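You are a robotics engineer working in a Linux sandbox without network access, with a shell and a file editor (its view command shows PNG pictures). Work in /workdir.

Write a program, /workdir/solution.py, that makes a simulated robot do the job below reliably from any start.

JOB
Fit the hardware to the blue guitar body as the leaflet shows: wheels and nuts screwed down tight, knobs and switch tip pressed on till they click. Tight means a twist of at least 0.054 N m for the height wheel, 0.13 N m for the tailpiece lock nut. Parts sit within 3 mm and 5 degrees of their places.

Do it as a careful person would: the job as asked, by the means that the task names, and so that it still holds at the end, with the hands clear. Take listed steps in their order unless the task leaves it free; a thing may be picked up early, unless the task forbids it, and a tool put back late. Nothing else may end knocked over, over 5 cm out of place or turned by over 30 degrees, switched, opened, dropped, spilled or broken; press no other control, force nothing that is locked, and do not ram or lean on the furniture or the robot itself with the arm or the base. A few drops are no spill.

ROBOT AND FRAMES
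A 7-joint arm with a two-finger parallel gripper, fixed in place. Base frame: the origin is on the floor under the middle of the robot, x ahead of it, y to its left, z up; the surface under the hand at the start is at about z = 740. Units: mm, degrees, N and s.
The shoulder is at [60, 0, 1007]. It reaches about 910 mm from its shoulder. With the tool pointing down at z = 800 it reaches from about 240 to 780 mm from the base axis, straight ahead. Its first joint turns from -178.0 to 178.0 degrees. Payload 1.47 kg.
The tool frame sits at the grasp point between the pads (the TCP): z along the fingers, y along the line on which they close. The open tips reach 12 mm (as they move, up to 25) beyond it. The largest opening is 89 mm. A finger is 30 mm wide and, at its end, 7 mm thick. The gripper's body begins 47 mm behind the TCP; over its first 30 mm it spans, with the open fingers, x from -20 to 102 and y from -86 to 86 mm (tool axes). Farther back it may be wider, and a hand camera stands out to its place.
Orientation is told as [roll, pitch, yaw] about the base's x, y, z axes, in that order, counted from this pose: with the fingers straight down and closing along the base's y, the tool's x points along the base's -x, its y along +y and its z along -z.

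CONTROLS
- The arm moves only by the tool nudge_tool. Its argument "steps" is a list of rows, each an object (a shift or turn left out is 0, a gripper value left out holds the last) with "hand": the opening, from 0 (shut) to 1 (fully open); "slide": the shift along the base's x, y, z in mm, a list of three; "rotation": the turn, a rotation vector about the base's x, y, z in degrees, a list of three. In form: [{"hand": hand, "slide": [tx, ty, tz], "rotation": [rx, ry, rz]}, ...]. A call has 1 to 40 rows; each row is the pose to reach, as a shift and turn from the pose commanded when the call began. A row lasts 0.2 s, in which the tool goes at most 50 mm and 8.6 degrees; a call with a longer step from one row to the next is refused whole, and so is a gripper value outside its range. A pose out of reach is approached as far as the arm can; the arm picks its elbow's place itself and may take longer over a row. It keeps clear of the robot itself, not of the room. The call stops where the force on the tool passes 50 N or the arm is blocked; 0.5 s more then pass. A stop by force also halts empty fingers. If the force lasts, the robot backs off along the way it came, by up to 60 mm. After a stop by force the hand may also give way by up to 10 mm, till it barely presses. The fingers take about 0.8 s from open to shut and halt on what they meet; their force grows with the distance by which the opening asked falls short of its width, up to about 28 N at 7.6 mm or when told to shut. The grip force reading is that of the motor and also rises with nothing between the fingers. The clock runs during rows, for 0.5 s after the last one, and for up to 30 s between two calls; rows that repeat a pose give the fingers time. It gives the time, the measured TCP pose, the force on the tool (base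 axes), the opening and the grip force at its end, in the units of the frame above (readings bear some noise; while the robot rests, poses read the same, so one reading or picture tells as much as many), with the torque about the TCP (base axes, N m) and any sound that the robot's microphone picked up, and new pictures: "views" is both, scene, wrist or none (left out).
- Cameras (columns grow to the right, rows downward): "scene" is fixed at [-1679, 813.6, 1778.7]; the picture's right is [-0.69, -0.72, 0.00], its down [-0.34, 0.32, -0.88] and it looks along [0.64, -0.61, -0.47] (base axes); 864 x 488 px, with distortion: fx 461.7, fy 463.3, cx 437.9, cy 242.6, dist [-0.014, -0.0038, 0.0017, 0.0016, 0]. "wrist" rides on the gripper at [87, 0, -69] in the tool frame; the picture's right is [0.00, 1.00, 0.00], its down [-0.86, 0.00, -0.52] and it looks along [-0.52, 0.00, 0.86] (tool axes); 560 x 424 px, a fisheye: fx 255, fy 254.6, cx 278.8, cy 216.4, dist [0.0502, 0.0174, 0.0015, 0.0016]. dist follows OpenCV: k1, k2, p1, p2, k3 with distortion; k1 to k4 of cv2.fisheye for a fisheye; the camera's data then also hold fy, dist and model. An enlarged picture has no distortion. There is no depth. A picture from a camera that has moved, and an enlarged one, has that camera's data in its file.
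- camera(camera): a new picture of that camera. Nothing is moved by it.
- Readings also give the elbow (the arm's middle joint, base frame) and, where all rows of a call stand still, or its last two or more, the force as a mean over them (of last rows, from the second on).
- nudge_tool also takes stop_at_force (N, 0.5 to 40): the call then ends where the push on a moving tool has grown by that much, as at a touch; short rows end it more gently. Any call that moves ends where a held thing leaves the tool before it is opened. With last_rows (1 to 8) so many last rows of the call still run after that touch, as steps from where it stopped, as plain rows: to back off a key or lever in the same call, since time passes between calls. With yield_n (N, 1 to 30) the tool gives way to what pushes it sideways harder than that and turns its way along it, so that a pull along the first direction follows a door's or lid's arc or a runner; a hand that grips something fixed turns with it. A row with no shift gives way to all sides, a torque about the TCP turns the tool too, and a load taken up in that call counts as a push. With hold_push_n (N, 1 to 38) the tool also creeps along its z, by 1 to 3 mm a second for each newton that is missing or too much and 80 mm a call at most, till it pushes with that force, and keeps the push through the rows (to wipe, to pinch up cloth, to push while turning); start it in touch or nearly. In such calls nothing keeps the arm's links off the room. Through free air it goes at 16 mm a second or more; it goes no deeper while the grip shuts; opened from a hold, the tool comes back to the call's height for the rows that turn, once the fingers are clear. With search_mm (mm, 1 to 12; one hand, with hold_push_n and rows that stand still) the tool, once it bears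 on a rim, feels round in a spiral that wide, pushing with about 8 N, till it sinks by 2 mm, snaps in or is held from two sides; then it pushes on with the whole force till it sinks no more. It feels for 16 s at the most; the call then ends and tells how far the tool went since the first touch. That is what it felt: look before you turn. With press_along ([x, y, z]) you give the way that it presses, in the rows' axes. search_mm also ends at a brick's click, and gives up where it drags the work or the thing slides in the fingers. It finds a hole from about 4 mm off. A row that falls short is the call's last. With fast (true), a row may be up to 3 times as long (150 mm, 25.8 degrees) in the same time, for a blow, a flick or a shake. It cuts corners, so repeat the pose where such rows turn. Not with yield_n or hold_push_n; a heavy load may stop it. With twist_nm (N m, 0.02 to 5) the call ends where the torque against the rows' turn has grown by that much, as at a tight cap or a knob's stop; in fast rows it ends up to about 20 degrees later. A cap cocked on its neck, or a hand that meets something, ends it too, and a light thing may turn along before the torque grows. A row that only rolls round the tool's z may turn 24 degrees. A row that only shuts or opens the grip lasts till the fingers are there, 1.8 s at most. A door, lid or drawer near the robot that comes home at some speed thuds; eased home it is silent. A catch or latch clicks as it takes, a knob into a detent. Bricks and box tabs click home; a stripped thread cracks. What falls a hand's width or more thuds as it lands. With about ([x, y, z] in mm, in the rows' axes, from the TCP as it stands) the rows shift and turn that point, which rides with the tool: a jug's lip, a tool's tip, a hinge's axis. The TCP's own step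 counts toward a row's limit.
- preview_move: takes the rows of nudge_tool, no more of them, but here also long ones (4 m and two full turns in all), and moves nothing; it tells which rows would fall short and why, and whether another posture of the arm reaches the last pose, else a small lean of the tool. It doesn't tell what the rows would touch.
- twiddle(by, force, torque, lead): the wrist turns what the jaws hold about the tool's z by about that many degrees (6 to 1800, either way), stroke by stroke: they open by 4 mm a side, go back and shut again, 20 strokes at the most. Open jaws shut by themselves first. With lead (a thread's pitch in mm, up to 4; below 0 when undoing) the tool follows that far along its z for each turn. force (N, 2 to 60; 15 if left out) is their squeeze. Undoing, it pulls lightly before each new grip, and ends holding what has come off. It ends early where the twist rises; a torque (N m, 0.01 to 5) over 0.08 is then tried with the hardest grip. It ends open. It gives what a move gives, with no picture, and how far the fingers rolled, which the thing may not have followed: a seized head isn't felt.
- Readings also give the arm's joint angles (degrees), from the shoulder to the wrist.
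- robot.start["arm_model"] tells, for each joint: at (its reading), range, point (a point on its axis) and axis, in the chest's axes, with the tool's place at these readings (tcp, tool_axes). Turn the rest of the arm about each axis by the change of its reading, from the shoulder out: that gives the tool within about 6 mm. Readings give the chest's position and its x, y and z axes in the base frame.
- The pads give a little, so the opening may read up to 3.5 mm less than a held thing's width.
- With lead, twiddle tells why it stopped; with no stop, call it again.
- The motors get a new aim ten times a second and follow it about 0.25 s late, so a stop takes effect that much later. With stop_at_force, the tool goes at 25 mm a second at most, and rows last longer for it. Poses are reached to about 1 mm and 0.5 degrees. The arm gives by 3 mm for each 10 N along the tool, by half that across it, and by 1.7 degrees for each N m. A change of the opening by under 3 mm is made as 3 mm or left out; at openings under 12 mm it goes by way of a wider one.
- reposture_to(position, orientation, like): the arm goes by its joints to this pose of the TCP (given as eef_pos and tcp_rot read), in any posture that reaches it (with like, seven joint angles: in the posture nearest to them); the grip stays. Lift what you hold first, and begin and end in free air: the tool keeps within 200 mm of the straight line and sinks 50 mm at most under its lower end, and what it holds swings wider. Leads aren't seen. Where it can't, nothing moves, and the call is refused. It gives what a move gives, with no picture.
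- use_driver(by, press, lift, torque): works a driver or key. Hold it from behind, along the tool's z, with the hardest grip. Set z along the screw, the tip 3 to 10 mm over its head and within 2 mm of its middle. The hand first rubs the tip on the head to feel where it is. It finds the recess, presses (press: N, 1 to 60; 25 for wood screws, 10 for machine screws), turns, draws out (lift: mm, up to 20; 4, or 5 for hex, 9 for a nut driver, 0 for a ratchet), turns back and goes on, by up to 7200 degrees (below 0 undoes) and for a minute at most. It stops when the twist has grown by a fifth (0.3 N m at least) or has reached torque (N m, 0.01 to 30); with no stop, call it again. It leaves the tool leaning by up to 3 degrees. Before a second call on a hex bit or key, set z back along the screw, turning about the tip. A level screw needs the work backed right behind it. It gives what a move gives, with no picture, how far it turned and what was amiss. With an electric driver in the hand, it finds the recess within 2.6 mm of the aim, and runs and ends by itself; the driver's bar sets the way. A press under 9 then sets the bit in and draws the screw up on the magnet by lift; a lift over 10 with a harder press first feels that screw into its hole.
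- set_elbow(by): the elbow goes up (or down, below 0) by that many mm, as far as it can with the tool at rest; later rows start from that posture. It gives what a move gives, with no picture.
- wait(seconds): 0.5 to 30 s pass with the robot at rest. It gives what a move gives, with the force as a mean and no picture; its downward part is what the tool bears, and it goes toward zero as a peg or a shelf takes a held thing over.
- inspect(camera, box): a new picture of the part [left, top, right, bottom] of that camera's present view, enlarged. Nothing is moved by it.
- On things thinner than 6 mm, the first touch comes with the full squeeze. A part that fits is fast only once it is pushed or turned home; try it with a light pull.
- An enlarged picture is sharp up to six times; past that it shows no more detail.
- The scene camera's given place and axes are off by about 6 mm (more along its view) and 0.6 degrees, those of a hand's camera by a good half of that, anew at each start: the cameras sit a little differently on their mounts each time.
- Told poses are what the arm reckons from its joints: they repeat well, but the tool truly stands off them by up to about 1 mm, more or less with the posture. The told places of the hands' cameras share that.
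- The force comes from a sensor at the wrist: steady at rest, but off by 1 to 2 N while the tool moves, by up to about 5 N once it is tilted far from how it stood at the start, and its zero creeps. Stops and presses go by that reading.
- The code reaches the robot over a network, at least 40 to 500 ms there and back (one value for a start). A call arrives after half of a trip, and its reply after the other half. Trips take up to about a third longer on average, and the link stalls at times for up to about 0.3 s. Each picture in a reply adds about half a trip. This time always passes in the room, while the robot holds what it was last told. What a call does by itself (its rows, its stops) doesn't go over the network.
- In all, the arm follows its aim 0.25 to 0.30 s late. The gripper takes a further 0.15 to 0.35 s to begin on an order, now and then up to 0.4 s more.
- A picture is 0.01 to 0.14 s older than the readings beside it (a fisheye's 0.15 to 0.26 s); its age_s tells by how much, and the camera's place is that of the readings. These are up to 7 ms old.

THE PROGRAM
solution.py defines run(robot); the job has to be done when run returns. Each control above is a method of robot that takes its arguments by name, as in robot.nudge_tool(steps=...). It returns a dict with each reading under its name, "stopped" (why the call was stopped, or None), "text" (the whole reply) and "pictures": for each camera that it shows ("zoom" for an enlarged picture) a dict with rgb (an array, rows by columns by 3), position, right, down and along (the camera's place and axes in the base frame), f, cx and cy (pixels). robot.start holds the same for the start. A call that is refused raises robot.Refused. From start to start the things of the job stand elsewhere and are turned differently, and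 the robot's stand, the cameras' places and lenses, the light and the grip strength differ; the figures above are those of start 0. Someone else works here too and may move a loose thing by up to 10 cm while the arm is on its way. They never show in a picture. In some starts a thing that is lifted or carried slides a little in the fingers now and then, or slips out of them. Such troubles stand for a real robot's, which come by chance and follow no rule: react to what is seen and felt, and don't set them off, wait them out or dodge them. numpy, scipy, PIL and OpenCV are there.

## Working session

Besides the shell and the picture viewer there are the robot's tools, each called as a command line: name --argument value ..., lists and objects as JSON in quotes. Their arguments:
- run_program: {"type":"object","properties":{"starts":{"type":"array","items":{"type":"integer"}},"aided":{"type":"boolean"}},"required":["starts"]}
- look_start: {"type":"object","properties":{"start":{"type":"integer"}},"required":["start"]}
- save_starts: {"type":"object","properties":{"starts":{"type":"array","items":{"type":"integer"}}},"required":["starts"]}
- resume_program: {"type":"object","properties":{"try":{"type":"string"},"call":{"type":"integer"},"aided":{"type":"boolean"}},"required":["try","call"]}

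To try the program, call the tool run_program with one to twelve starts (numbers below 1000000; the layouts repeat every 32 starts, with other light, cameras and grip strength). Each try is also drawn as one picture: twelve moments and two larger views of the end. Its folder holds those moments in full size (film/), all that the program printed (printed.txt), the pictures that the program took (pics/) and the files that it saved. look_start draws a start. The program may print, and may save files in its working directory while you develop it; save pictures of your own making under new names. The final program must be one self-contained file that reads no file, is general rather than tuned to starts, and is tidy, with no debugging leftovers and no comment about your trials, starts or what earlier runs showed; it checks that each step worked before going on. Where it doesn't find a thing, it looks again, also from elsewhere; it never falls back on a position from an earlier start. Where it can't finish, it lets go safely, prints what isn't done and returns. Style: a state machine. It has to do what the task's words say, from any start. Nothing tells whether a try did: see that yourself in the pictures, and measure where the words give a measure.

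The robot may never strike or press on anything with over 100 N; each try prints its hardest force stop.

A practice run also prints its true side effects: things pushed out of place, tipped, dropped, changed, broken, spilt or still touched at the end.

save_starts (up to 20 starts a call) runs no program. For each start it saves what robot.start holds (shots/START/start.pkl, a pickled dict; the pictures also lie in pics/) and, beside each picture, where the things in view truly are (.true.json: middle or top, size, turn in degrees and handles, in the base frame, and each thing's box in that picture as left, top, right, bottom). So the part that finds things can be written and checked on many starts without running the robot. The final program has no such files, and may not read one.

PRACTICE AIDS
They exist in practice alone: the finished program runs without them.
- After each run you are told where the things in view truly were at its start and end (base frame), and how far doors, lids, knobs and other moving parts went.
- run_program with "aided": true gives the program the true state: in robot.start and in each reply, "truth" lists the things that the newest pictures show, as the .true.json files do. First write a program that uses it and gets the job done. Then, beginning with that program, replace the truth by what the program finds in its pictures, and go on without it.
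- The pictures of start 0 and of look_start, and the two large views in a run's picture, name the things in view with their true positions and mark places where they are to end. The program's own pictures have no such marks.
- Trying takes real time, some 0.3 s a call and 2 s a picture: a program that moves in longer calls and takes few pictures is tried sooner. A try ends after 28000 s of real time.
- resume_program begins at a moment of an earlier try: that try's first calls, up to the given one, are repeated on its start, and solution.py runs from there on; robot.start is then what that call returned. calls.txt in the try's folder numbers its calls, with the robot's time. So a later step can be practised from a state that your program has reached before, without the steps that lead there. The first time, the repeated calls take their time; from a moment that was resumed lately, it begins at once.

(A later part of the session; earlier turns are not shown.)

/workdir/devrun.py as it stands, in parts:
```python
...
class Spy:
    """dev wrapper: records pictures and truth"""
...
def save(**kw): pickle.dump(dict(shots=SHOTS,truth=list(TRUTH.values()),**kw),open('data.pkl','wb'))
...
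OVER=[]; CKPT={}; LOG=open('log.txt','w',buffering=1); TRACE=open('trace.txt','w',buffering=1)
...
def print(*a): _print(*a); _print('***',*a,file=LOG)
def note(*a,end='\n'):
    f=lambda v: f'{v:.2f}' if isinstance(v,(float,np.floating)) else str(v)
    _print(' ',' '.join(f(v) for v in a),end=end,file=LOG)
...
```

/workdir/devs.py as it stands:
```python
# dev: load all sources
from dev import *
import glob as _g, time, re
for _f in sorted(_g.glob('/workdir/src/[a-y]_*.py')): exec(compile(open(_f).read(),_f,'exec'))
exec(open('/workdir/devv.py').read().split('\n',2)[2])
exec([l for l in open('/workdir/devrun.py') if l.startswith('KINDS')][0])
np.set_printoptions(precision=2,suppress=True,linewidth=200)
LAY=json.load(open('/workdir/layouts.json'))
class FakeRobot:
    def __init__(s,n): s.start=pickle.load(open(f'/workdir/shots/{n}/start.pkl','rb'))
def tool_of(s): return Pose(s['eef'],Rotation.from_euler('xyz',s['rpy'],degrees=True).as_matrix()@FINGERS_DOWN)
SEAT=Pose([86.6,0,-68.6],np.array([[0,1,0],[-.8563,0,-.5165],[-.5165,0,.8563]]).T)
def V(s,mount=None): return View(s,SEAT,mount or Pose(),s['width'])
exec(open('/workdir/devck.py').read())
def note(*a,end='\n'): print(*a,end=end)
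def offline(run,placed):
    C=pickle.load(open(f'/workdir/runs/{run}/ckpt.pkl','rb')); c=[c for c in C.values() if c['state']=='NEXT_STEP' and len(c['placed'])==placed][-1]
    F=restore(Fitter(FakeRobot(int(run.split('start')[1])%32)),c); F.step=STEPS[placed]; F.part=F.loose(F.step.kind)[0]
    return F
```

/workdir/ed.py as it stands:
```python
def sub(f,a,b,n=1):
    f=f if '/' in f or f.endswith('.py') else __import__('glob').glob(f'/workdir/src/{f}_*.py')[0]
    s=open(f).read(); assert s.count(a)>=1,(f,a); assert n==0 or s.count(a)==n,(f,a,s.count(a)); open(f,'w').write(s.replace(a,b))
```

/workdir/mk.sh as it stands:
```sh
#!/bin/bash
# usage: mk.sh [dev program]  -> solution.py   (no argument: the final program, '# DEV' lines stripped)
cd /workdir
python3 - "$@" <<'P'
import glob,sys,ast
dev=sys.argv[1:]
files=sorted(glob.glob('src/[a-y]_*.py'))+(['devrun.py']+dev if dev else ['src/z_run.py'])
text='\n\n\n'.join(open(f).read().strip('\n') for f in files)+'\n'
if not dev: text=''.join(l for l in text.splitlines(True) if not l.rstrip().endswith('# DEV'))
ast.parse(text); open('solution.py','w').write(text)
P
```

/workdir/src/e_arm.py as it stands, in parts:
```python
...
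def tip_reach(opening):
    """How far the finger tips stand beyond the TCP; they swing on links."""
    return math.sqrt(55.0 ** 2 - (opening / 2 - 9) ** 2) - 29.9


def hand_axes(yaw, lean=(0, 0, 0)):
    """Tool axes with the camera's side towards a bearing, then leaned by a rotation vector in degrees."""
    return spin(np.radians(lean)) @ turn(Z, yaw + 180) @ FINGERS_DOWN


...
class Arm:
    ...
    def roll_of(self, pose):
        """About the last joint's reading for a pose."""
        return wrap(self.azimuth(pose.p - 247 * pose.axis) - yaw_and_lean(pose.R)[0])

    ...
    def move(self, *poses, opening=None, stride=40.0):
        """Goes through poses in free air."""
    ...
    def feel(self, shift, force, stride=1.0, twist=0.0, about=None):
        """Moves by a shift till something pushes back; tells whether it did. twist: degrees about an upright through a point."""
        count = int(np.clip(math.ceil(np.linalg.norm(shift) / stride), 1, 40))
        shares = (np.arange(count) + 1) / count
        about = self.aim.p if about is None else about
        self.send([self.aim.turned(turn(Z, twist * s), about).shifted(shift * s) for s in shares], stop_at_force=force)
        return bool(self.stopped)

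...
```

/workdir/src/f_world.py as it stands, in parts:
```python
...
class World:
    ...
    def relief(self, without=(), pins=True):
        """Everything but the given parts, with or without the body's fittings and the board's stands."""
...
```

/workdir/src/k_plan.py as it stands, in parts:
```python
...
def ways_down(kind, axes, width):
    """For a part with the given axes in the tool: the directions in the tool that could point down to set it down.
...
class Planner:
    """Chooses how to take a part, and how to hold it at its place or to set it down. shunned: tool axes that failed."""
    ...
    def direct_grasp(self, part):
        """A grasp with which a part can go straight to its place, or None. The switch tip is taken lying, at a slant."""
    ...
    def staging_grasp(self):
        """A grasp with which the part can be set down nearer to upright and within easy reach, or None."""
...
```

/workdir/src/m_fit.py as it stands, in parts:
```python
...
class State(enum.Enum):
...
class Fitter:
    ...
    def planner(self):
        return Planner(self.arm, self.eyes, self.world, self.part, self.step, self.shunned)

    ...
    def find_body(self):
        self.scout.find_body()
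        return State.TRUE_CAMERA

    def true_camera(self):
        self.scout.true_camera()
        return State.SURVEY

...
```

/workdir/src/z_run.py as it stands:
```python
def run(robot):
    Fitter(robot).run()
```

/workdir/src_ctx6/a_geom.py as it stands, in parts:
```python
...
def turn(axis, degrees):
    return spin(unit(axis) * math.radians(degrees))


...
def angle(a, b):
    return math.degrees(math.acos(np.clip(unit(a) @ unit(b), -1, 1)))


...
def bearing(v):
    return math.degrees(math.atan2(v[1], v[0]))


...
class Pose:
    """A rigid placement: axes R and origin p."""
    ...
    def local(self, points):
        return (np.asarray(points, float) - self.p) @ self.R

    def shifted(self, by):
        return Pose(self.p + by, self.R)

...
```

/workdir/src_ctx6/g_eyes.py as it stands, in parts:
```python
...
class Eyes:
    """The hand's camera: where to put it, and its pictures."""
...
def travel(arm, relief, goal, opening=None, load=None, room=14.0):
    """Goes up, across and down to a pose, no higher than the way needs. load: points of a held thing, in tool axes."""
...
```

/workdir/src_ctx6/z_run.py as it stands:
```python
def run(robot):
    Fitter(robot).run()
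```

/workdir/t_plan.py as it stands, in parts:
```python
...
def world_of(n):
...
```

```bash
cd /workdir; cat src/a_geom.py src/i_find.py
```

```text
import collections
import contextlib
import enum
import functools
import itertools
import math
from typing import NamedTuple

import cv2
import numpy as np
from scipy.spatial import ConvexHull
from scipy.spatial.transform import Rotation

# ---------------------------------------------------------------- geometry

X, Y, Z = np.eye(3)


def unit(v):
    v = np.asarray(v, float)
    return v / (np.linalg.norm(v, axis=-1, keepdims=True) + 1e-12)


def spin(vector):
    """Rotation matrix of a rotation vector in radians."""
    return cv2.Rodrigues(np.asarray(vector, float))[0]


def turn(axis, degrees):
    return spin(unit(axis) * math.radians(degrees))


def turn_vector(R):
    """Rotation vector of a matrix, in degrees."""
    return Rotation.from_matrix(R).as_rotvec(degrees=True)


def angle(a, b):
    return math.degrees(math.acos(np.clip(unit(a) @ unit(b), -1, 1)))


def swing(a, b):
    """The shortest rotation that takes direction a to direction b."""
    axis = np.cross(a, b)
    if np.linalg.norm(axis) < 1e-9:
        axis = np.cross(a, X if abs(unit(a)[0]) < 0.9 else Y)
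    return turn(axis, angle(a, b))


def bearing(v):
    return math.degrees(math.atan2(v[1], v[0]))


def heading(degrees):
    return np.array([math.cos(math.radians(degrees)), math.sin(math.radians(degrees)), 0.0])


def wrap(degrees):
    return (degrees + 180) % 360 - 180


def plan_distance(a, b):
    return np.linalg.norm((np.asarray(a) - b)[..., :2], axis=-1)


class Pose:
    """A rigid placement: axes R and origin p."""

    def __init__(self, p=(0, 0, 0), R=np.eye(3)):
        self.p, self.R = np.array(p, float), np.array(R, float)

    def __matmul__(self, other):
        if isinstance(other, Pose):
            return Pose(self.R @ other.p + self.p, self.R @ other.R)
        return np.asarray(other, float) @ self.R.T + self.p

    def inverse(self):
        return Pose(-self.R.T @ self.p, self.R.T)

    def local(self, points):
        return (np.asarray(points, float) - self.p) @ self.R

    def shifted(self, by):
        return Pose(self.p + by, self.R)

    def turned(self, R, about):
        return Pose(about + R @ (self.p - about), R @ self.R)

    @property
    def axis(self):
        return self.R[:, 2]


# ---------------------------------------------------------------- telling the parts

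GRID = 2.0
SMALL = 20.0


def unexplained(world, view, middle, half, on_body):
    """The places round a point of the board's frame where a view shows edges that nothing known accounts for."""
    relief = world.relief()
    u, v = (np.arange(m - half, m + half, GRID) for m in middle)
    local = level(np.dstack(np.meshgrid(u, v)).reshape(-1, 2))
    points = world.board @ local
    ground = world.ground().at(points)
    points[:, 2] = ground + 3
    uv = view.project(points)
    limit = np.maximum(ground if on_body else 0, world.board.p[2]) + 1
    free = view.shows(uv) & (relief.at(points, 2) < limit)
    along, back = world.leaflet.local(points)[:, :2].T
    free &= (np.abs(along) > LEAFLET_HALF + 10) | (back < -6)
    free[free] = ~behind(relief)(points[free], view)
    free = cv2.erode(free.reshape(len(v), len(u)).astype(np.uint8), np.ones((5, 5), np.uint8), borderValue=1)
    strength = sample(EdgeMap(view, 2, 0, [(BOARD_EDGES, world.board)]).maps.max(0).astype(np.float32), uv / 2)
    marks = free * ((strength > 20) & (local[:, 1] > BENCH_FRONT + 1)).reshape(free.shape)
    return points[without_lines(marks).ravel() > 0]


def without_lines(marks):
    """A mask without its thin lines. Small outlines are filled first, so that a faint part stays."""
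    filled = cv2.morphologyEx(marks, cv2.MORPH_CLOSE, cv2.getStructuringElement(cv2.MORPH_ELLIPSE, (9, 9)), borderValue=0)
    marks, filled = (cv2.morphologyEx(mask, cv2.MORPH_OPEN, np.ones((3, 3), np.uint8), borderValue=0) for mask in (marks, filled))
    _, labels, boxes, _ = cv2.connectedComponentsWithStats(filled)
    return np.where(boxes[labels, 2:4].max(-1) * GRID < 2 * SMALL, filled, marks)


def likeliest_cluster(points):
    """Of the groups of points that hang together, the middle and radius of the one most like a part; or None."""
    if len(points) == 0:
        return None
    cells = np.rint((points[:, :2] - points[:, :2].min(0)) / GRID).astype(int)
    image = np.zeros(cells.max(0) + 1, np.uint8)
    image[tuple(cells.T)] = 1
    count, labels = cv2.connectedComponents(cv2.dilate(image, np.ones((3, 3), np.uint8)))
    best = (0, None)
    for label in range(1, count):
        group = points[labels[tuple(cells.T)] == label]
        middle, radius = cv2.minEnclosingCircle(group[:, :2].astype(np.float32))
        rank = min(len(group), 2 * radius ** 2) * (1 if radius < 62 else 0.001)
        if radius >= 62:
            middle, radius = group[plan_distance(group[:, :2], middle).argmax(), :2], 50
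        if len(group) > 10 and rank > best[0]:
            best = (rank, (np.array([*middle, np.median(group[:, 2])]), radius))
    return best[1]


def resting_axes(kind, slopes):
    """The ways a part may lie; one that is not round lies on a face, level or on one of the slopes (rotations)."""
    if kind.round:
        return [turn(heading(a), tilt) for tilt in np.arange(9) * 22.5
                for a in np.linspace(0, 360, 1 + int(23 * math.sin(math.radians(tilt))), endpoint=False)]
    sweeps = ((0, 180), (90, 180)) if kind in REVERSIBLE else ((0, 180), (90, 360), (180, 180))
    return [slope @ turn(Z, yaw) @ turn(Y, roll)
            for slope in slopes for roll, sweep in sweeps for yaw in np.arange(0, sweep, 200 / kind.half[1])]


def slopes_near(world, spot, radius):
    """Level, and the tilts of a thing that leans on an edge of the board or on what stands on the body."""
    local = world.board.local(spot)
    if local[2] > BOARD_HEIGHT:
        return [np.eye(3)] + [turn(heading(a), 16) for a in range(0, 360, 60)]
    downhill = [world.board.R[:, k] * np.sign(local[k]) for k in (0, 1) if abs(abs(local[k]) - BOARD_HALF[k]) < radius]
    return [np.eye(3)] + [turn(np.cross(Z, way), tilt) for way in downhill for tilt in (12, 24, 36)]


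def looks_yellow(kind, pose, views):
    colours = []
    for view in views:
        points, centre = projected_edges(kind.edges, pose, view)[0], pose @ kind.middle
        uv = view.project(centre + 0.85 * (points - centre))
        colours.append(sample(view.rgb, uv[view.shows(uv)]).astype(float))
    red, _, blue = np.vstack([*colours, np.zeros((1, 3))]).T
    return np.percentile((red - blue) / (red + blue + 20), 70) > 0.23


def match(kind, pose, views, hidden):
    """The share of a part's edges that views show, and the length of edge that this rests on."""
    share, count = agreement(kind.edges, pose, views, hidden, 0.25 + kind.radius / 200)
    return share, count * kind.pitch / len(views)


def settle(world, kind, pose, views, hidden):
    """A part at a pose that fits the views: the right way up if either will do, and level if it nearly is."""
    outward = unit((pose.p - world.board.p) * [1, 1, 0])
    if kind in REVERSIBLE and pose.axis @ (Z + 0.4 * outward) < 0:
        pose = pose.turned(turn(pose.R[:, 1], 180), pose @ kind.middle)
    centre = pose @ kind.middle
    rise = world.ground().at(centre) + TIP_LYING_HEIGHT - centre[2]
    if kind is SWITCH_TIP and abs(angle(pose.axis, Z) - TIP_LYING_TILT) < 9 and abs(rise) < 1.5:
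        pose = pose.turned(turn(np.cross(Z, pose.axis), TIP_LYING_TILT - angle(pose.axis, Z)), centre).shifted(Z * rise)
    if angle(pose.axis, Z) < 6:
        pose = pose.turned(swing(pose.axis, Z), pose @ kind.middle)
        pose = fit_pose(kind.edges, pose, views, (0.7, 0.5, 0.5), (2, 2, 2, 0.01, 0.01, 2), hidden)
    return Part(kind, pose, fresh=True)


def refine(kind, pose, views, hidden):
    reaches = [min(reach, max(kind.radius / 6, 2)) for reach in (4, 4, 3, 3, 2, 2, 1.2, 1.2, 0.7, 0.5, 0.5)]
    return fit_pose(kind.edges, pose, views, reaches, (4, 4, 4, 15, 15, 15), hidden)


def recognise(world, views, spot, reach, shapes):
    """The part, of one of the shapes, that views show within reach of a spot; or None."""
    ground, hidden = world.ground(), behind(world.relief(pins=False))
    levels = np.r_[ground.at(ball(spot, 14)), world.relief().at(spot)]
    spot = np.array([*spot[:2], (levels.min() + levels.max()) / 2])
    across, up = np.linspace(-reach, reach, 41), np.linspace(-1, 1, 15) * (np.ptp(levels) / 2 + 1.5)
    offsets = np.stack(np.meshgrid(across, across, up), -1).reshape(-1, 3)
    maps, lookups = [], []
    for view in views:
        cells = np.rint((view.project(spot + offsets) - view.project(spot)) / 4).astype(int)
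        maps.append(EdgeMap(view, 4, np.abs(cells).max(), [(BOARD_EDGES, world.board)]))
        lookups.append((cells + maps[-1].span) @ [1, 2 * maps[-1].span + 1])
    best = (0, None, None)
    for kinds in shapes:
        kind, guesses, tried = kinds[0], [], []
        for R in resting_axes(kind, slopes_near(world, spot, kind.radius)):
            pose = Pose(spot - R @ kind.middle - Z * ((kind.hull - kind.middle) @ R[2]).min(), R)
            scores = sum(m.scores(kind.edges, pose).ravel()[lookup] for m, lookup in zip(maps, lookups))
            guesses.append((scores.max(), pose.shifted(offsets[scores.argmax()])))
        for _, pose in sorted(guesses, key=lambda guess: -guess[0])[:60]:
            if sum(angle(pose.axis, axis) < 50 for axis in tried) > 3:
                continue
            tried.append(pose.axis)
            pose = refine(kind, pose, views, hidden)
            share, length = match(kind, pose, views, hidden)
            merit = (share - 0.3) * length * (0.7 if kind is BRIDGE and pose.axis[2] < -0.5 else 1)
            taken = any(part.kind.distance(part.pose.local(pose @ kind.middle)) < 0 for part in world.parts)
            if merit > best[0] and share > 0.45 and not taken and ground.clearance(pose @ kind.hull) > -3.5:
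                named = [k for k in kinds if k.yellow == looks_yellow(kind, pose, views)]
                best = (merit, named[0], pose) if named else best
    merit, kind, pose = best
    return settle(world, kind, pose, views, hidden) if kind and merit > 1.2 * kind.radius else None


def follow(edges, pose, view, search, slack, hidden, axes=np.eye(3)):
    """Fits a shape to one view, first looking for it up to search mm aside. Gives its pose and the share of edges met."""
    scale = view.scale(pose.p)
    shift = EdgeMap(view, 3, math.ceil(search * scale / 3)).best_shift(edges, pose, hidden)
    guess = pose.shifted(view.on_level(view.project(pose.p) + shift, pose.p[2]) - pose.p)
    fits = [fit_pose(edges, start, [view], (1.5, 1.2, 0.8, 0.5, 0.5), slack, hidden, axes) for start in (pose, guess)]
    shares = [agreement(edges, fit, [view], hidden, 0.35)[0] for fit in fits]
    better = int(shares[1] > 1.15 * shares[0])
    return fits[better], shares[better]
```

```bash
cd /workdir; export OMP_NUM_THREADS=1 OPENBLAS_NUM_THREADS=1; cat ed.py; python3 - <<'E'
from ed import sub
sub('k',"""lines = [(line * way, width, 0.1 * width) for line, width in zip(pose.R.T, [*2 * kind.half, kind.height]) for way in (1, -1)]""",
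"""lines = [(line * way, width, 0.1 * width + 25 * (width > 80))
                 for line, width in zip(pose.R.T, [*2 * kind.half, kind.height]) for way in (1, -1)]""")
sub('k',"""tipping = math.degrees(math.atan2(kind.half[0], kind.middle[2])) - (0 if kind.round else 4)""",
"""tipping = math.degrees(math.atan2(kind.half[0], kind.middle[2])) - (0 if kind.round else 4 + 14 * np.abs(downs[:, 1]))""")
E
time ./py t_plan.py 8 9 13 15 2>&1 | cut -c1-300
```

```text
def sub(f,a,b,n=1):
    f=f if '/' in f or f.endswith('.py') else __import__('glob').glob(f'/workdir/src/{f}_*.py')[0]
    s=open(f).read(); assert s.count(a)>=1,(f,a); assert n==0 or s.count(a)==n,(f,a,s.count(a)); open(f,'w').write(s.replace(a,b))
8 bridge T0 r397 | pick0 cz-0.0 w86/89 off[ 5. -4.] put0 T0 drop-0.0 DIRECT lean0 off[ 0.  -3.7] 0s
8 gold humbucker T16 r758 | pick15 cz0.2 w70/79 off[-0. -5.] put18 T4 drop0.0 DIRECT lean0 off[-0.  2.] 0s
8 switch tip T89 r593 | pick0 cz0.0 w10/19 off[ 0. -4.] put0 T89 drop0.0 DIRECT lean55 off[-13.  -4.] 1s
9 bridge T90 r743 | pick50 cz-0.0 w13/26 off[-14.  -3.] put54 T36 drop0.0 DIRECT lean0 off[ 0.  -3.7] 0s
9 gold humbucker T0 r761 | pick20 cz-0.0 w70/79 off[ 0. -5.] put12 T8 drop0.0 DIRECT lean0 off[-0.  2.] 0s
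9 amber knob T180 r664 | pick60 cz0.0 w25/34 off[-11.5  -4. ] put18 T102 drop0.0 | pick10 cz0.0 w25/34 off[ 9.  -6.5] put36 T44 drop0.0 DIRECT lean0 off[ 0.  -3.5] 1s
13 bridge T0 r755 | pick20 cz0.0 w86/89 off[-9. -2.] put12 T8 drop0.0 DIRECT lean0 off[ 0.  -3.7] 0s
13 gold humbucker T24 r832 | pick30 cz-0.0 w38/47 off[0. 6.] put48 T6 drop0.0 DIRECT lean0 off[-0.  2.] 0s
13 amber knob T0 r739 | pick10 cz0.0 w25/34 off[-5. -4.] put6 T4 drop0.0 DIRECT lean0 off[-0.  -3.5] 0s
13 switch tip T88 r626 | pick0 cz0.0 w10/19 off[-11.5  -4. ] put0 T88 drop0.0 DIRECT lean55 off[-13.  -4.] 1s
15 tailpiece T90 r455 | pick20 cz0.0 w11/20 off[ 9. -5.] put48 T42 drop0.0 DIRECT lean0 off[ 0. -4.] 0s
15 gold humbucker T90 r840 | pick40 cz-0.0 w26/36 off[-0. -5.] put54 T36 drop0.0 DIRECT lean0 off[0. 2.] 0s
15 amber knob T47 r756 | pick20 cz0.0 w25/34 off[-11.5  -8. ] put54 T13 drop0.0 DIRECT lean0 off[-0.  -3.5] 0s
15 black knob T0 r768 | pick20 cz0.0 w25/34 off[-9. -3.] put12 T8 drop0.0 DIRECT lean0 off[-0.  -3.5] 0s
15 switch tip T89 r646 DIRECT lean55 off[-13.  -4.] 0s
real	0m7.033s
user	0m12.675s
sys	0m0.171s
```

```bash
cd /workdir; export OMP_NUM_THREADS=1 OPENBLAS_NUM_THREADS=1; python3 - <<'E'
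from ed import sub
sub('k',"""    leans = np.unique(np.minimum(np.arange(0, 61, 6), angle(Z, foot)))
    downs = np.array([turn(np.cross(Z, foot) + 1e-6 * Y, lean) @ Z for lean in leans])
    if kind is SWITCH_TIP:
        downs, leans = Z[None], np.zeros(1)
""","""    leans = [0] if kind is SWITCH_TIP else np.unique(np.minimum(np.arange(0, 61, 6), angle(Z, foot)))
    downs = [turn(np.cross(Z, foot) + 1e-6 * Y, lean) @ Z for lean in leans]
    downs += [] if kind.round else [turn(axes[:, 1], roll) @ foot for roll in range(-90, 91, 10)]
    downs = np.array([down for down in downs if down[2] > 0.49])
    leans = np.degrees(np.arccos(downs[:, 2].clip(0, 1)))
""")
E
time ./py t_plan.py 2>&1 | cut -c1-300 | grep -v "switch tip T89 r... DIRECT"
```

```text
0 tailpiece T0 r627 SHOVE[-19.68  22.64   0.  ] lean0 1s
0 black knob T90 r672 | pick10 cz-0.0 w14/24 off[-0.  -0.5] put48 T42 drop0.6 DIRECT lean0 off[ 0.  -3.5] 1s
0 switch tip T89 r639 | pick1 cz-0.0 w16/28 off[-14.  -4.] put0 T90 drop0.0 DIRECT lean55 off[-13.  -4.] 1s
1 bridge T0 r620 | pick0 cz-0.0 w86/89 off[-9. -4.] put0 T0 drop-0.0 DIRECT lean0 off[-0.  -3.7] 0s
1 lock nut T42 r420 | pick0 cz0.0 w17/26 off[ 9. -5.] put24 T18 drop1.0 DIRECT lean0 off[ 0.  -2.6] 0s
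1 lock nut T0 r764 | pick20 cz0.0 w17/26 off[-11.5  -2. ] put12 T8 drop0.0 DIRECT lean0 off[-0.  -2.6] 0s
1 gold humbucker T0 r788 | pick20 cz0.0 w38/47 off[ 5. -5.] put18 T2 drop0.0 DIRECT lean0 off[0. 2.] 0s
1 black knob T0 r761 | pick20 cz0.0 w25/34 off[-9. -3.] put12 T8 drop0.0 DIRECT lean0 off[ 0.  -3.5] 0s
1 switch tip T89 r524 | pick0 cz0.0 w10/15 off[ 9. -4.] put0 T89 drop-0.0 DIRECT lean55 off[-13.  -4.] 1s
2 tailpiece T0 r792 | pick30 cz-0.0 w18/27 off[-11.5  -3. ] put24 T6 drop0.0 DIRECT lean0 off[-0. -4.] 0s
2 lock nut T0 r775 | pick20 cz0.0 w17/26 off[-9. -2.] put12 T8 drop0.0 DIRECT lean0 off[-0.  -2.6] 0s
2 gold humbucker T16 r639 | pick2 cz-0.0 w38/47 off[ 0.  -6.5] put12 T4 drop0.0 DIRECT lean0 off[0. 2.] 0s
2 amber knob T0 r774 | pick20 cz0.0 w25/34 off[-9. -3.] put12 T8 drop0.0 DIRECT lean0 off[ 0.  -3.5] 0s
2 amber knob T0 r747 | pick20 cz0.0 w25/34 off[-9. -3.] put12 T8 drop0.0 DIRECT lean0 off[-0.  -3.5] 0s
3 lock nut T90 r347 | pick0 cz-0.0 w11/21 off[11.5 -2. ] put48 T42 drop4.6 DIRECT lean0 off[ 0.  -2.6] 1s
3 amber knob T43 r293 | pick10 cz-0.2 w25/34 off[11.5 -5. ] put30 T12 drop0.0 DIRECT lean0 off[ 0.  -3.5] 1s
3 switch tip T88 r571 | pick20 cz0.0 w16/28 off[-17.  -4.] put0 T90 drop0.0 DIRECT lean55 off[-13.  -4.] 1s
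4 lock nut T0 r747 | pick30 cz0.0 w17/26 off[-11.5  -2. ] put24 T6 drop0.0 DIRECT lean0 off[-0.  -2.6] 0s
4 gold humbucker T0 r718 | pick10 cz-0.0 w38/47 off[ 0.  -6.5] put6 T4 drop0.0 DIRECT lean0 off[0. 2.] 0s
4 amber knob T39 r476 | pick10 cz0.0 w25/34 off[ 5. -5.] put18 T11 drop0.0 DIRECT lean0 off[-0.  -3.5] 0s
4 amber knob T0 r716 | pick20 cz0.0 w25/34 off[-9. -2.] put12 T8 drop0.0 DIRECT lean0 off[ 0.  -3.5] 1s
4 switch tip T89 r600 | pick0 cz0.0 w10/19 off[ 0. -4.] put0 T89 drop-0.0 DIRECT lean55 off[-13.  -4.] 1s
5 bridge T0 r340 | pick0 cz-0.0 w13/18 off[11.5 -0.5] put0 T0 drop-0.0 DIRECT lean0 off[-0.  -3.7] 0s
5 gold humbucker T0 r723 | pick10 cz0.0 w38/47 off[ 0.  -6.5] put6 T4 drop0.0 DIRECT lean0 off[-0.  2.] 0s
5 amber knob T46 r280 | pick21 cz-0.4 w25/34 off[ 9. -5.] put30 T12 drop0.0 DIRECT lean0 off[-0.  -3.5] 1s
5 black knob T43 r657 | pick10 cz0.0 w25/34 off[-9. -4.] put42 T11 drop0.0 DIRECT lean0 off[ 0.  -3.5] 0s
6 bridge T15 r651 | pick12 cz0.2 w13/18 off[-5. -8.] put0 T9 drop-0.0 DIRECT lean0 off[-0.  -3.7] 0s
6 lock nut T180 r380 | pick10 cz0.0 w17/22 off[-5. -2.] put60 T110 drop2.0 | pick0 cz0.0 w17/26 off[-11.5  -6.5] put60 T30 drop0.0 DIRECT lean0 off[-0.  -2.6] 1s
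6 lock nut T180 r300 | pick10 cz-0.0 w17/26 off[-5. -2.] put60 T110 drop2.1 | pick0 cz0.0 w17/26 off[-11.5  -6.5] put60 T30 drop0.0 DIRECT lean0 off[ 0.  -2.6] 1s
6 switch tip T89 r728 | pick10 cz0.0 w16/24 off[-9. -3.] put0 T90 drop-0.0 DIRECT lean55 off[-13.  -4.] 1s
7 tailpiece T13 r541 | pick10 cz0.2 w18/23 off[-5. -8.] put0 T9 drop-0.0 DIRECT lean0 off[-0. -4.] 0s
7 gold humbucker T0 r740 | pick10 cz-0.0 w38/47 off[-0.  -6.5] put6 T4 drop0.0 DIRECT lean0 off[-0.  2.] 0s
8 bridge T0 r397 | pick0 cz-0.0 w86/89 off[ 5. -4.] put0 T0 drop-0.0 DIRECT lean0 off[ 0.  -3.7] 0s
8 gold humbucker T16 r758 | pick15 cz0.2 w70/79 off[-0. -5.] put18 T4 drop0.0 DIRECT lean0 off[-0.  2.] 0s
8 switch tip T89 r593 | pick0 cz0.0 w10/19 off[ 0. -4.] put0 T89 drop0.0 DIRECT lean55 off[-13.  -4.] 1s
9 bridge T90 r743 | pick50 cz-0.0 w13/26 off[-14.  -3.] put54 T36 drop0.0 DIRECT lean0 off[ 0.  -3.7] 0s
9 gold humbucker T0 r761 | pick20 cz-0.0 w70/79 off[ 0. -5.] put12 T8 drop0.0 DIRECT lean0 off[-0.  2.] 0s
9 amber knob T180 r664 | pick60 cz0.0 w25/34 off[-11.5  -4. ] put18 T102 drop0.0 | pick10 cz0.0 w25/34 off[ 9.  -6.5] put36 T44 drop0.0 DIRECT lean0 off[ 0.  -3.5] 1s
10 bridge T27 r555 | pick13 cz-0.2 w13/18 off[-9.  2.] put18 T6 drop0.0 DIRECT lean0 off[ 0.  -3.7] 1s
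10 gold humbucker T17 r727 | pick8 cz0.1 w70/79 off[  5. -11.] put6 T9 drop0.0 DIRECT lean0 off[-0.  2.] 0s
10 amber knob T47 r294 | pick0 cz0.0 w25/34 off[ 9. -3.] put30 T17 drop0.0 DIRECT lean0 off[ 0.  -3.5] 0s
10 black knob T89 r627 | pick1 cz-0.0 w14/24 off[-0.  2.] put48 T42 drop0.0 DIRECT lean0 off[-0.  -3.5] 1s
10 switch tip T89 r618 | pick0 cz0.0 w10/19 off[ 0. -4.] put0 T89 drop-0.0 DIRECT lean55 off[-13.  -4.] 1s
11 tailpiece T0 r653 SHOVE[-26.24 -14.54   0.  ] lean0 1s
11 bridge T0 r482 | pick0 cz-0.0 w86/89 off[-9. -4.] put0 T0 drop-0.0 DIRECT lean0 off[-0.  -3.7] 0s
11 amber knob T0 r605 | pick20 cz0.0 w25/34 off[-11.5  -2. ] put12 T8 drop0.0 DIRECT lean0 off[-0.  -3.5] 1s
11 switch tip T89 r586 | pick1 cz-0.0 w16/28 off[-14.  -4.] put0 T90 drop0.0 DIRECT lean55 off[-13.  -4.] 1s
12 black knob T0 r590 | pick20 cz0.0 w25/34 off[-11.5  -2. ] put12 T8 drop0.0 DIRECT lean0 off[-0.  -3.5] 1s
13 bridge T0 r755 | pick20 cz0.0 w86/89 off[-9. -2.] put12 T8 drop0.0 DIRECT lean0 off[ 0.  -3.7] 1s
13 gold humbucker T24 r832 | pick30 cz-0.0 w38/47 off[0. 6.] put48 T6 drop0.0 DIRECT lean0 off[-0.  2.] 0s
13 amber knob T0 r739 | pick10 cz0.0 w25/34 off[-5. -4.] put6 T4 drop0.0 DIRECT lean0 off[-0.  -3.5] 0s
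13 switch tip T88 r626 | pick0 cz0.0 w10/19 off[-11.5  -4. ] put0 T88 drop0.0 DIRECT lean55 off[-13.  -4.] 1s
14 bridge T20 r482 | pick18 cz0.3 w13/22 off[-5. -5.] put0 T4 drop-0.0 DIRECT lean0 off[-0.  -3.7] 0s
14 lock nut T90 r290 | pick10 cz-0.0 w11/21 off[-9.  -0.5] put48 T42 drop3.6 DIRECT lean0 off[ 0.  -2.6] 1s
14 gold humbucker T34 r711 | pick7 cz-0.1 w38/47 off[ 0. -4.] put30 T3 drop0.0 DIRECT lean0 off[-0.  2.] 0s
15 tailpiece T90 r455 | pick20 cz0.0 w11/20 off[ 9. -5.] put48 T42 drop0.0 DIRECT lean0 off[ 0. -4.] 0s
15 gold humbucker T90 r840 | pick40 cz-0.0 w26/36 off[-0. -5.] put54 T36 drop0.0 DIRECT lean0 off[0. 2.] 0s
15 amber knob T47 r756 | pick20 cz0.0 w25/34 off[-11.5  -8. ] put54 T13 drop0.0 DIRECT lean0 off[-0.  -3.5] 0s
15 black knob T0 r768 | pick20 cz0.0 w25/34 off[-9. -3.] put12 T8 drop0.0 DIRECT lean0 off[-0.  -3.5] 1s
real	0m30.084s
user	0m55.842s
sys	0m0.415s
```

```bash
cd /workdir; export OMP_NUM_THREADS=1 OPENBLAS_NUM_THREADS=1; cat > /tmp/d.py <<'E'
from t_plan import *
n=9; r=FakeRobot(n); arm=Arm(r); eyes=Eyes(r,arm); w=world_of(n)
st=STEPS[5]; p=[p for p in w.parts if p.kind is BRIDGE][0]
print(w.board.local(p.centre), w.board.R.T@p.pose.R)
P=Planner(arm,eyes,w,p,st,[]); g=P.staging_grasp()
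print(w.board.R.T@g.tool.R, g.held.R)
d,c,o=ways_down(BRIDGE,g.held.R,g.width)
waist=g.held@(Z*5); drop=o-d@(waist-Z*tip_reach(g.width))
print(np.column_stack([d,c,drop,d@g.held.R]))
E
./py /tmp/d.py; grep -n -i -A12 "PICK bridge" runs/027_start105/log.txt | head -70 | cut -c1-160
```

```text
[-490.    44.    -6.6] [[-0.    0.53 -0.85]
 [-0.   -0.85 -0.53]
 [-1.    0.    0.  ]]
[[-0.34  0.85 -0.41]
 [ 0.55  0.53  0.65]
 [ 0.77 -0.   -0.64]] [[-0.77 -0.64 -0.  ]
 [ 0.    0.   -1.  ]
 [ 0.64 -0.77 -0.  ]]
[[  0.     0.     1.   450.95 -30.57   0.64  -0.77  -0.  ]
 [  0.     0.1    0.99 451.06 -29.1    0.64  -0.76  -0.1 ]
 [  0.     0.21   0.98 457.96 -27.31   0.63  -0.75  -0.21]
 [  0.     0.31   0.95 463.52 -25.21   0.61  -0.73  -0.31]
 [  0.     0.41   0.91 467.75 -22.84   0.59  -0.7   -0.41]
 [  0.     0.5    0.87 470.75 -20.25   0.56  -0.66  -0.5 ]
 [  0.     0.59   0.81 472.73 -17.44   0.52  -0.62  -0.59]
 [  0.     0.67   0.74 473.91 -14.42   0.48  -0.57  -0.67]
 [  0.     0.74   0.67 474.57 -11.23   0.43  -0.51  -0.74]
 [  0.     0.81   0.59  37.46  -7.92   0.38  -0.45  -0.81]
 [  0.     0.87   0.5   30.65  -0.06   0.32  -0.38  -0.87]
 [ -0.77   0.     0.64 114.    -2.11   1.    -0.    -0.  ]
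 [ -0.75   0.17   0.63 114.15   0.08   0.98  -0.    -0.17]
 [ -0.72   0.34   0.6  122.57   2.29   0.94  -0.    -0.34]
 [ -0.66   0.5    0.56 131.23   4.39   0.87  -0.    -0.5 ]
 [ -0.59   0.64   0.49 140.1    6.75   0.77  -0.    -0.64]]
82:[326 1032s] PICK bridge
83-  before grasp [-0.32  0.42 -0.  ] 0.77 411.48
84-  gripped 13.50 of 13.30 F [ 2.1 -1.   1.2] lean 30.06
85-[333 1053s] RESTAGE bridge
86-  set down short 3.37 lean 54.00 T 36.04 [-243.01  -18.2    30.86]
87-  plan [-217.5   -8.9    6.2] T89 true [-0.4 -0.9 -0.4] 90
88:[343 1075s] PICK bridge
89-  before grasp [ 0.16 -0.15 -0.  ] 0.71 425.88
90-  gripped 13.50 of 13.30 F [ 0.  -0.4  0.4] lean 0.66
91-[349 1092s] RESTAGE bridge
92-  set down short 0.79 lean 6.00 T 84.14 [-226.71  -11.44   30.04]
93-  plan [-225.1  -10.4    6.4] T89 true [ 0.1 -0.5 -0.6] 90
94:[360 1116s] PICK bridge
95-  before grasp [-0.06 -0.31 -0.  ] 0.77 418.68
96-  gripped 13.50 of 13.30 F [-0.4 -1.  -0.1] lean 1.02
97-[367 1136s] RESTAGE bridge
98-  set down short 0.19 lean 6.00 T 83.78 [-226.71  -11.44   30.03]
99-  plan [-224.6   -9.1    6.7] T90 true [-0.1 -1.  -0.9] 90
100:[381 1163s] PICK bridge
101-  before grasp [-0.09 -0.32 -0.  ] 0.76 418.68
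102-  gripped 13.50 of 13.30 F [-0.4 -0.6 -0.1] lean 0.14
103-[388 1183s] RESTAGE bridge
104-  set down short 1.25 lean 6.00 T 83.76 [-226.71  -11.44   29.91]
105-  plan [-225.7  -10.1    6.4] T89 true [-0.2 -1.1 -0.6] 90
106:[403 1210s] PICK bridge
107-  before grasp [-0.36 -0.11 -0.  ] 0.74 418.68
108-  gripped 13.50 of 13.30 F [-0.2 -0.7 -0.1] lean 0.82
109-[410 1231s] RESTAGE bridge
110-  set down short 0.72 lean 6.00 T 83.88 [-226.71  -11.44   29.93]
111-  plan [-224.5   -9.5    6.2] T89 true [-0.8 -0.9 -0.4] 90
112:[423 1256s] PICK bridge
113-  before grasp [-0.09 -0.23 -0.  ] 0.68 418.68
114-  gripped 13.50 of 13.30 F [-0.1 -0.8  0. ] lean 1.33
115-[430 1277s] RESTAGE bridge
116-  set down short 0.92 lean 6.00 T 83.87 [-226.71  -11.44   29.92]
117-  plan [-224.8   -9.9    6.1] T89 true [-0.4 -0.2 -0.3] 90
118:[445 1304s] PICK bridge
119-  before grasp [-0.35  0.14 -0.  ] 0.72 418.68
120-  gripped 13.50 of 13.30 F [-0.3 -1.  -0.2] lean 1.06
121-[452 1324s] RESTAGE bridge
122-  set down short 0.46 lean 6.00 T 83.84 [-226.71  -11.44   29.95]
123-  plan [-224.3   -9.4    6.2] T90 true [ 0.2 -0.7 -0.4] 90
124:[463 1348s] PICK bridge
125-  before grasp [-0.45 -1.2   0.  ] 0.76 417.24
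126-  gripped 13.50 of 13.30 F [-0.5 -0.3 -0.1] lean 0.30
127-[469 1367s] RESTAGE bridge
128-  set down short 0.96 lean 6.00 T 84.10 [-226.71  -11.44   29.88]
129-  plan [-224.8   -9.3    6.7] T89 true [ 0.  -0.2 -0.9] 90
130:[481 1391s] PICK bridge
131-  before grasp [-0.03 -0.24 -0.  ] 0.76 418.68
132-  gripped 13.50 of 13.30 F [-0.6 -0.7 -0.4] lean 1.09
133-[488 1411s] RESTAGE bridge
134-  set down short 0.89 lean 6.00 T 83.71 [-226.71  -11.44   29.94]
135-  plan [-224.9   -8.9    6.7] T89 true [-0.3 -0.3 -0.9] 90
136:[502 1438s] PICK bridge
137-  before grasp [-0.37 -0.01  0.  ] 0.74 418.68
138-  gripped 13.50 of 13.30 F [-0.4 -0.6  0.1] lean 1.25
139-[509 1458s] RESTAGE bridge
140-  set down short 0.56 lean 6.00 T 83.75 [-226.71  -11.44   29.94]
141-  plan [-224.5   -8.7    6.5] T90 true [-0.6 -0.9 -0.7] 90
142:[520 1481s] PICK bridge
143-  before grasp [-0.15 -0.29  0.  ] 0.75 418.68
144-  gripped 13.50 of 13.30 F [-0.6 -0.9 -0.3] lean 0.16
145-[526 1500s] RESTAGE bridge
146-  set down short 0.67 lean 6.00 T 84.16 [-226.71  -11.44   29.89]
147-  plan [-224.4   -9.9    6.5] T89 true [-0.4 -0.9 -0.7] 90
148:[537 1524s] PICK bridge
149-  before grasp [-0.11 -0.2  -0.  ] 0.77 418.68
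150-  gripped 13.50 of 13.30 F [-0.3 -0.9 -0.1] lean 1.08
151-[543 1542s] RESTAGE bridge
```

```bash
cd /workdir; export OMP_NUM_THREADS=1 OPENBLAS_NUM_THREADS=1; python3 - <<'E'
from ed import sub
sub('k',"80 * y ** 2 + 300 * (np.abs(y) > 0.5)","80 * y ** 2 + 200 * (np.abs(y) > 0.3)")
E
time ./py t_plan.py 2>&1 | cut -c1-300 | grep -e bridge -e tailp -e humb
```

```text
0 tailpiece T0 r627 SHOVE[-19.68  22.64   0.  ] lean0 1s
1 bridge T0 r620 | pick0 cz-0.0 w86/89 off[-9. -4.] put0 T0 drop-0.0 DIRECT lean0 off[-0.  -3.7] 0s
1 gold humbucker T0 r788 | pick20 cz0.0 w38/47 off[ 5. -5.] put18 T2 drop0.0 DIRECT lean0 off[0. 2.] 0s
2 tailpiece T0 r792 | pick30 cz-0.0 w18/27 off[-11.5  -3. ] put24 T6 drop0.0 DIRECT lean0 off[-0. -4.] 0s
2 gold humbucker T16 r639 | pick2 cz-0.0 w38/47 off[ 0.  -6.5] put12 T4 drop0.0 DIRECT lean0 off[0. 2.] 0s
4 gold humbucker T0 r718 | pick10 cz-0.0 w38/47 off[ 0.  -6.5] put6 T4 drop0.0 DIRECT lean0 off[0. 2.] 0s
5 bridge T0 r340 | pick0 cz-0.0 w13/18 off[11.5 -0.5] put0 T0 drop-0.0 DIRECT lean0 off[-0.  -3.7] 0s
5 gold humbucker T0 r723 | pick10 cz0.0 w38/47 off[ 0.  -6.5] put6 T4 drop0.0 DIRECT lean0 off[-0.  2.] 0s
6 bridge T15 r651 | pick12 cz0.2 w13/18 off[-5. -8.] put0 T9 drop-0.0 DIRECT lean0 off[-0.  -3.7] 0s
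7 tailpiece T13 r541 | pick10 cz0.2 w18/23 off[-5. -8.] put0 T9 drop-0.0 DIRECT lean0 off[-0. -4.] 0s
7 gold humbucker T0 r740 | pick10 cz-0.0 w38/47 off[-0.  -6.5] put6 T4 drop0.0 DIRECT lean0 off[-0.  2.] 0s
8 bridge T0 r397 | pick0 cz-0.0 w86/89 off[ 5. -4.] put0 T0 drop-0.0 DIRECT lean0 off[ 0.  -3.7] 0s
8 gold humbucker T16 r758 | pick15 cz0.2 w70/79 off[-0. -5.] put18 T4 drop0.0 DIRECT lean0 off[-0.  2.] 0s
9 bridge T90 r743 | pick10 cz-0.0 w13/26 off[-0. -3.] put6 T84 drop-0.0 | pick10 cz-0.2 w86/89 off[-9. -3.] put60 T30 drop-0.0 DIRECT lean0 off[ 0.  -3.7] 1s
9 gold humbucker T0 r761 | pick20 cz-0.0 w70/79 off[ 0. -5.] put12 T8 drop0.0 DIRECT lean0 off[-0.  2.] 0s
10 bridge T27 r555 | pick13 cz-0.2 w13/18 off[-9.  2.] put18 T6 drop0.0 DIRECT lean0 off[ 0.  -3.7] 0s
10 gold humbucker T17 r727 | pick8 cz0.1 w70/79 off[  5. -11.] put6 T9 drop0.0 DIRECT lean0 off[-0.  2.] 0s
11 tailpiece T0 r653 SHOVE[-26.24 -14.54   0.  ] lean0 1s
11 bridge T0 r482 | pick0 cz-0.0 w86/89 off[-9. -4.] put0 T0 drop-0.0 DIRECT lean0 off[-0.  -3.7] 0s
13 bridge T0 r755 | pick20 cz0.0 w86/89 off[-9. -2.] put12 T8 drop0.0 DIRECT lean0 off[ 0.  -3.7] 0s
13 gold humbucker T24 r832 | pick30 cz-0.0 w38/47 off[0. 6.] put48 T6 drop0.0 DIRECT lean0 off[-0.  2.] 0s
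14 bridge T20 r482 | pick18 cz0.3 w13/22 off[-5. -5.] put0 T4 drop-0.0 DIRECT lean0 off[-0.  -3.7] 0s
14 gold humbucker T34 r711 | pick7 cz-0.1 w38/47 off[ 0. -4.] put30 T3 drop0.0 DIRECT lean0 off[-0.  2.] 0s
15 tailpiece T90 r455 | pick20 cz0.0 w11/20 off[ 9. -5.] put48 T42 drop0.0 DIRECT lean0 off[ 0. -4.] 0s
15 gold humbucker T90 r840 | pick40 cz-0.0 w26/36 off[-0. -5.] put40 T90 drop-0.0 | pick20 cz0.0 w70/79 off[-5. -5.] put60 T10 drop0.0 DIRECT lean0 off[0. 2.] 0s
real	0m28.745s
user	0m53.887s
sys	0m0.385s
```

```bash
cd /workdir; cat > x_odd.py <<'E'
class Odd(Fitter):
    def next_step(s):
        s.todo=getattr(s,'todo',None) or list(STEPS)
        if getattr(s,'over',False): return State.DONE
        while True:
            s.step=s.todo.pop(0); s.shunned=[]; s.over=not s.todo; s.first=True
            c=[p for p in s.loose(s.step.kind) if not getattr(p,'done',False)]
            s.part=c[0] if c else None
            if s.step.kind in (SWITCH_RING,SWITCH_TIP) or s.part is None: return State.LOCATE
            if s.planner().direct_grasp(s.part): s.part.done=True; continue
            return State.LOCATE
    def loose(s,kind): return [p for p in super().loose(kind) if not getattr(p,'done',False)]
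    def plan(s):
        r=super().plan()
        if r is State.PICK and s.direct and s.step.kind not in (SWITCH_RING,SWITCH_TIP):
            note('READY',s.step.kind.name,s.attempts[s.step]); s.part.done=True; return State.NEXT_STEP
        return r
    def hover(s):
        if s.step.kind is SWITCH_RING and s.first:
            s.first=False; return State.RESTAGE
        return super().hover()
    def give_up(s):
        super().give_up(); note('GAVE UP',s.step.kind.name)
        if s.part: s.part.done=True
        return State.NEXT_STEP
def profile(F):
    arm,w=F.arm,F.world; body=w.body
    edge=body@(107,-156,0); out=-body.R[:,1]
    for name,yaw in (('y',bearing(out)+90),('x',bearing(out))):
        R=hand_axes(yaw)
        if abs(arm.roll_of(Pose(edge,R)))>150 and name=='y': R=hand_axes(yaw+180)
        for op in ((20,60) if name=='y' else (20,)):
            base=(op/2+7) if name=='y' else 16
            travel(arm,w.relief(),Pose(edge+out*(base+3)+Z*(tip_reach(op)+20),R),opening=op)
            for d in ((3,6,9,13,18,24,30,38) if op==20 else (3,9,18,30)):
                far=base+3+(.5*d if name=='y' else .15*d)
                arm.move(Pose([*(edge+out*far)[:2],arm.aim.p[2]],R))
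                if arm.feel(Pose(edge+out*far+Z*(tip_reach(op)-d),R).p-arm.aim.p,2.5,1.5): note('hit on the way down',d,arm.tool.p-edge); break
                hit=arm.feel(-out*(far-base+4),2.0,.4)
                note('PROFILE',name,op,arm.opening,'depth',edge[2]-arm.tool.p[2]+tip_reach(arm.opening),'out',(arm.tool.p-edge)@out-(arm.opening/2 if name=='y' else 0),hit,arm.force)
                arm.move(arm.aim.shifted(out*3))
            arm.move(arm.aim.shifted(Z*70))
def run(robot):
    note(os.getcwd()); n=int(os.getcwd().split('start')[1]); robot=Spy(robot); F=Odd(robot)
    try:
        if n%32==12:
            F.find_body(); F.true_camera(); profile(F); F.run(State.SURVEY)
        else: F.run()
    finally: save(over=OVER,mount=(F.eyes.mount.p,F.eyes.mount.R),seat=(F.eyes.seat.p,F.eyes.seat.R))
E
./mk.sh x_odd.py; rm -rf src_ctx7; cp -r src src_ctx7
```

```text
(no output)
```

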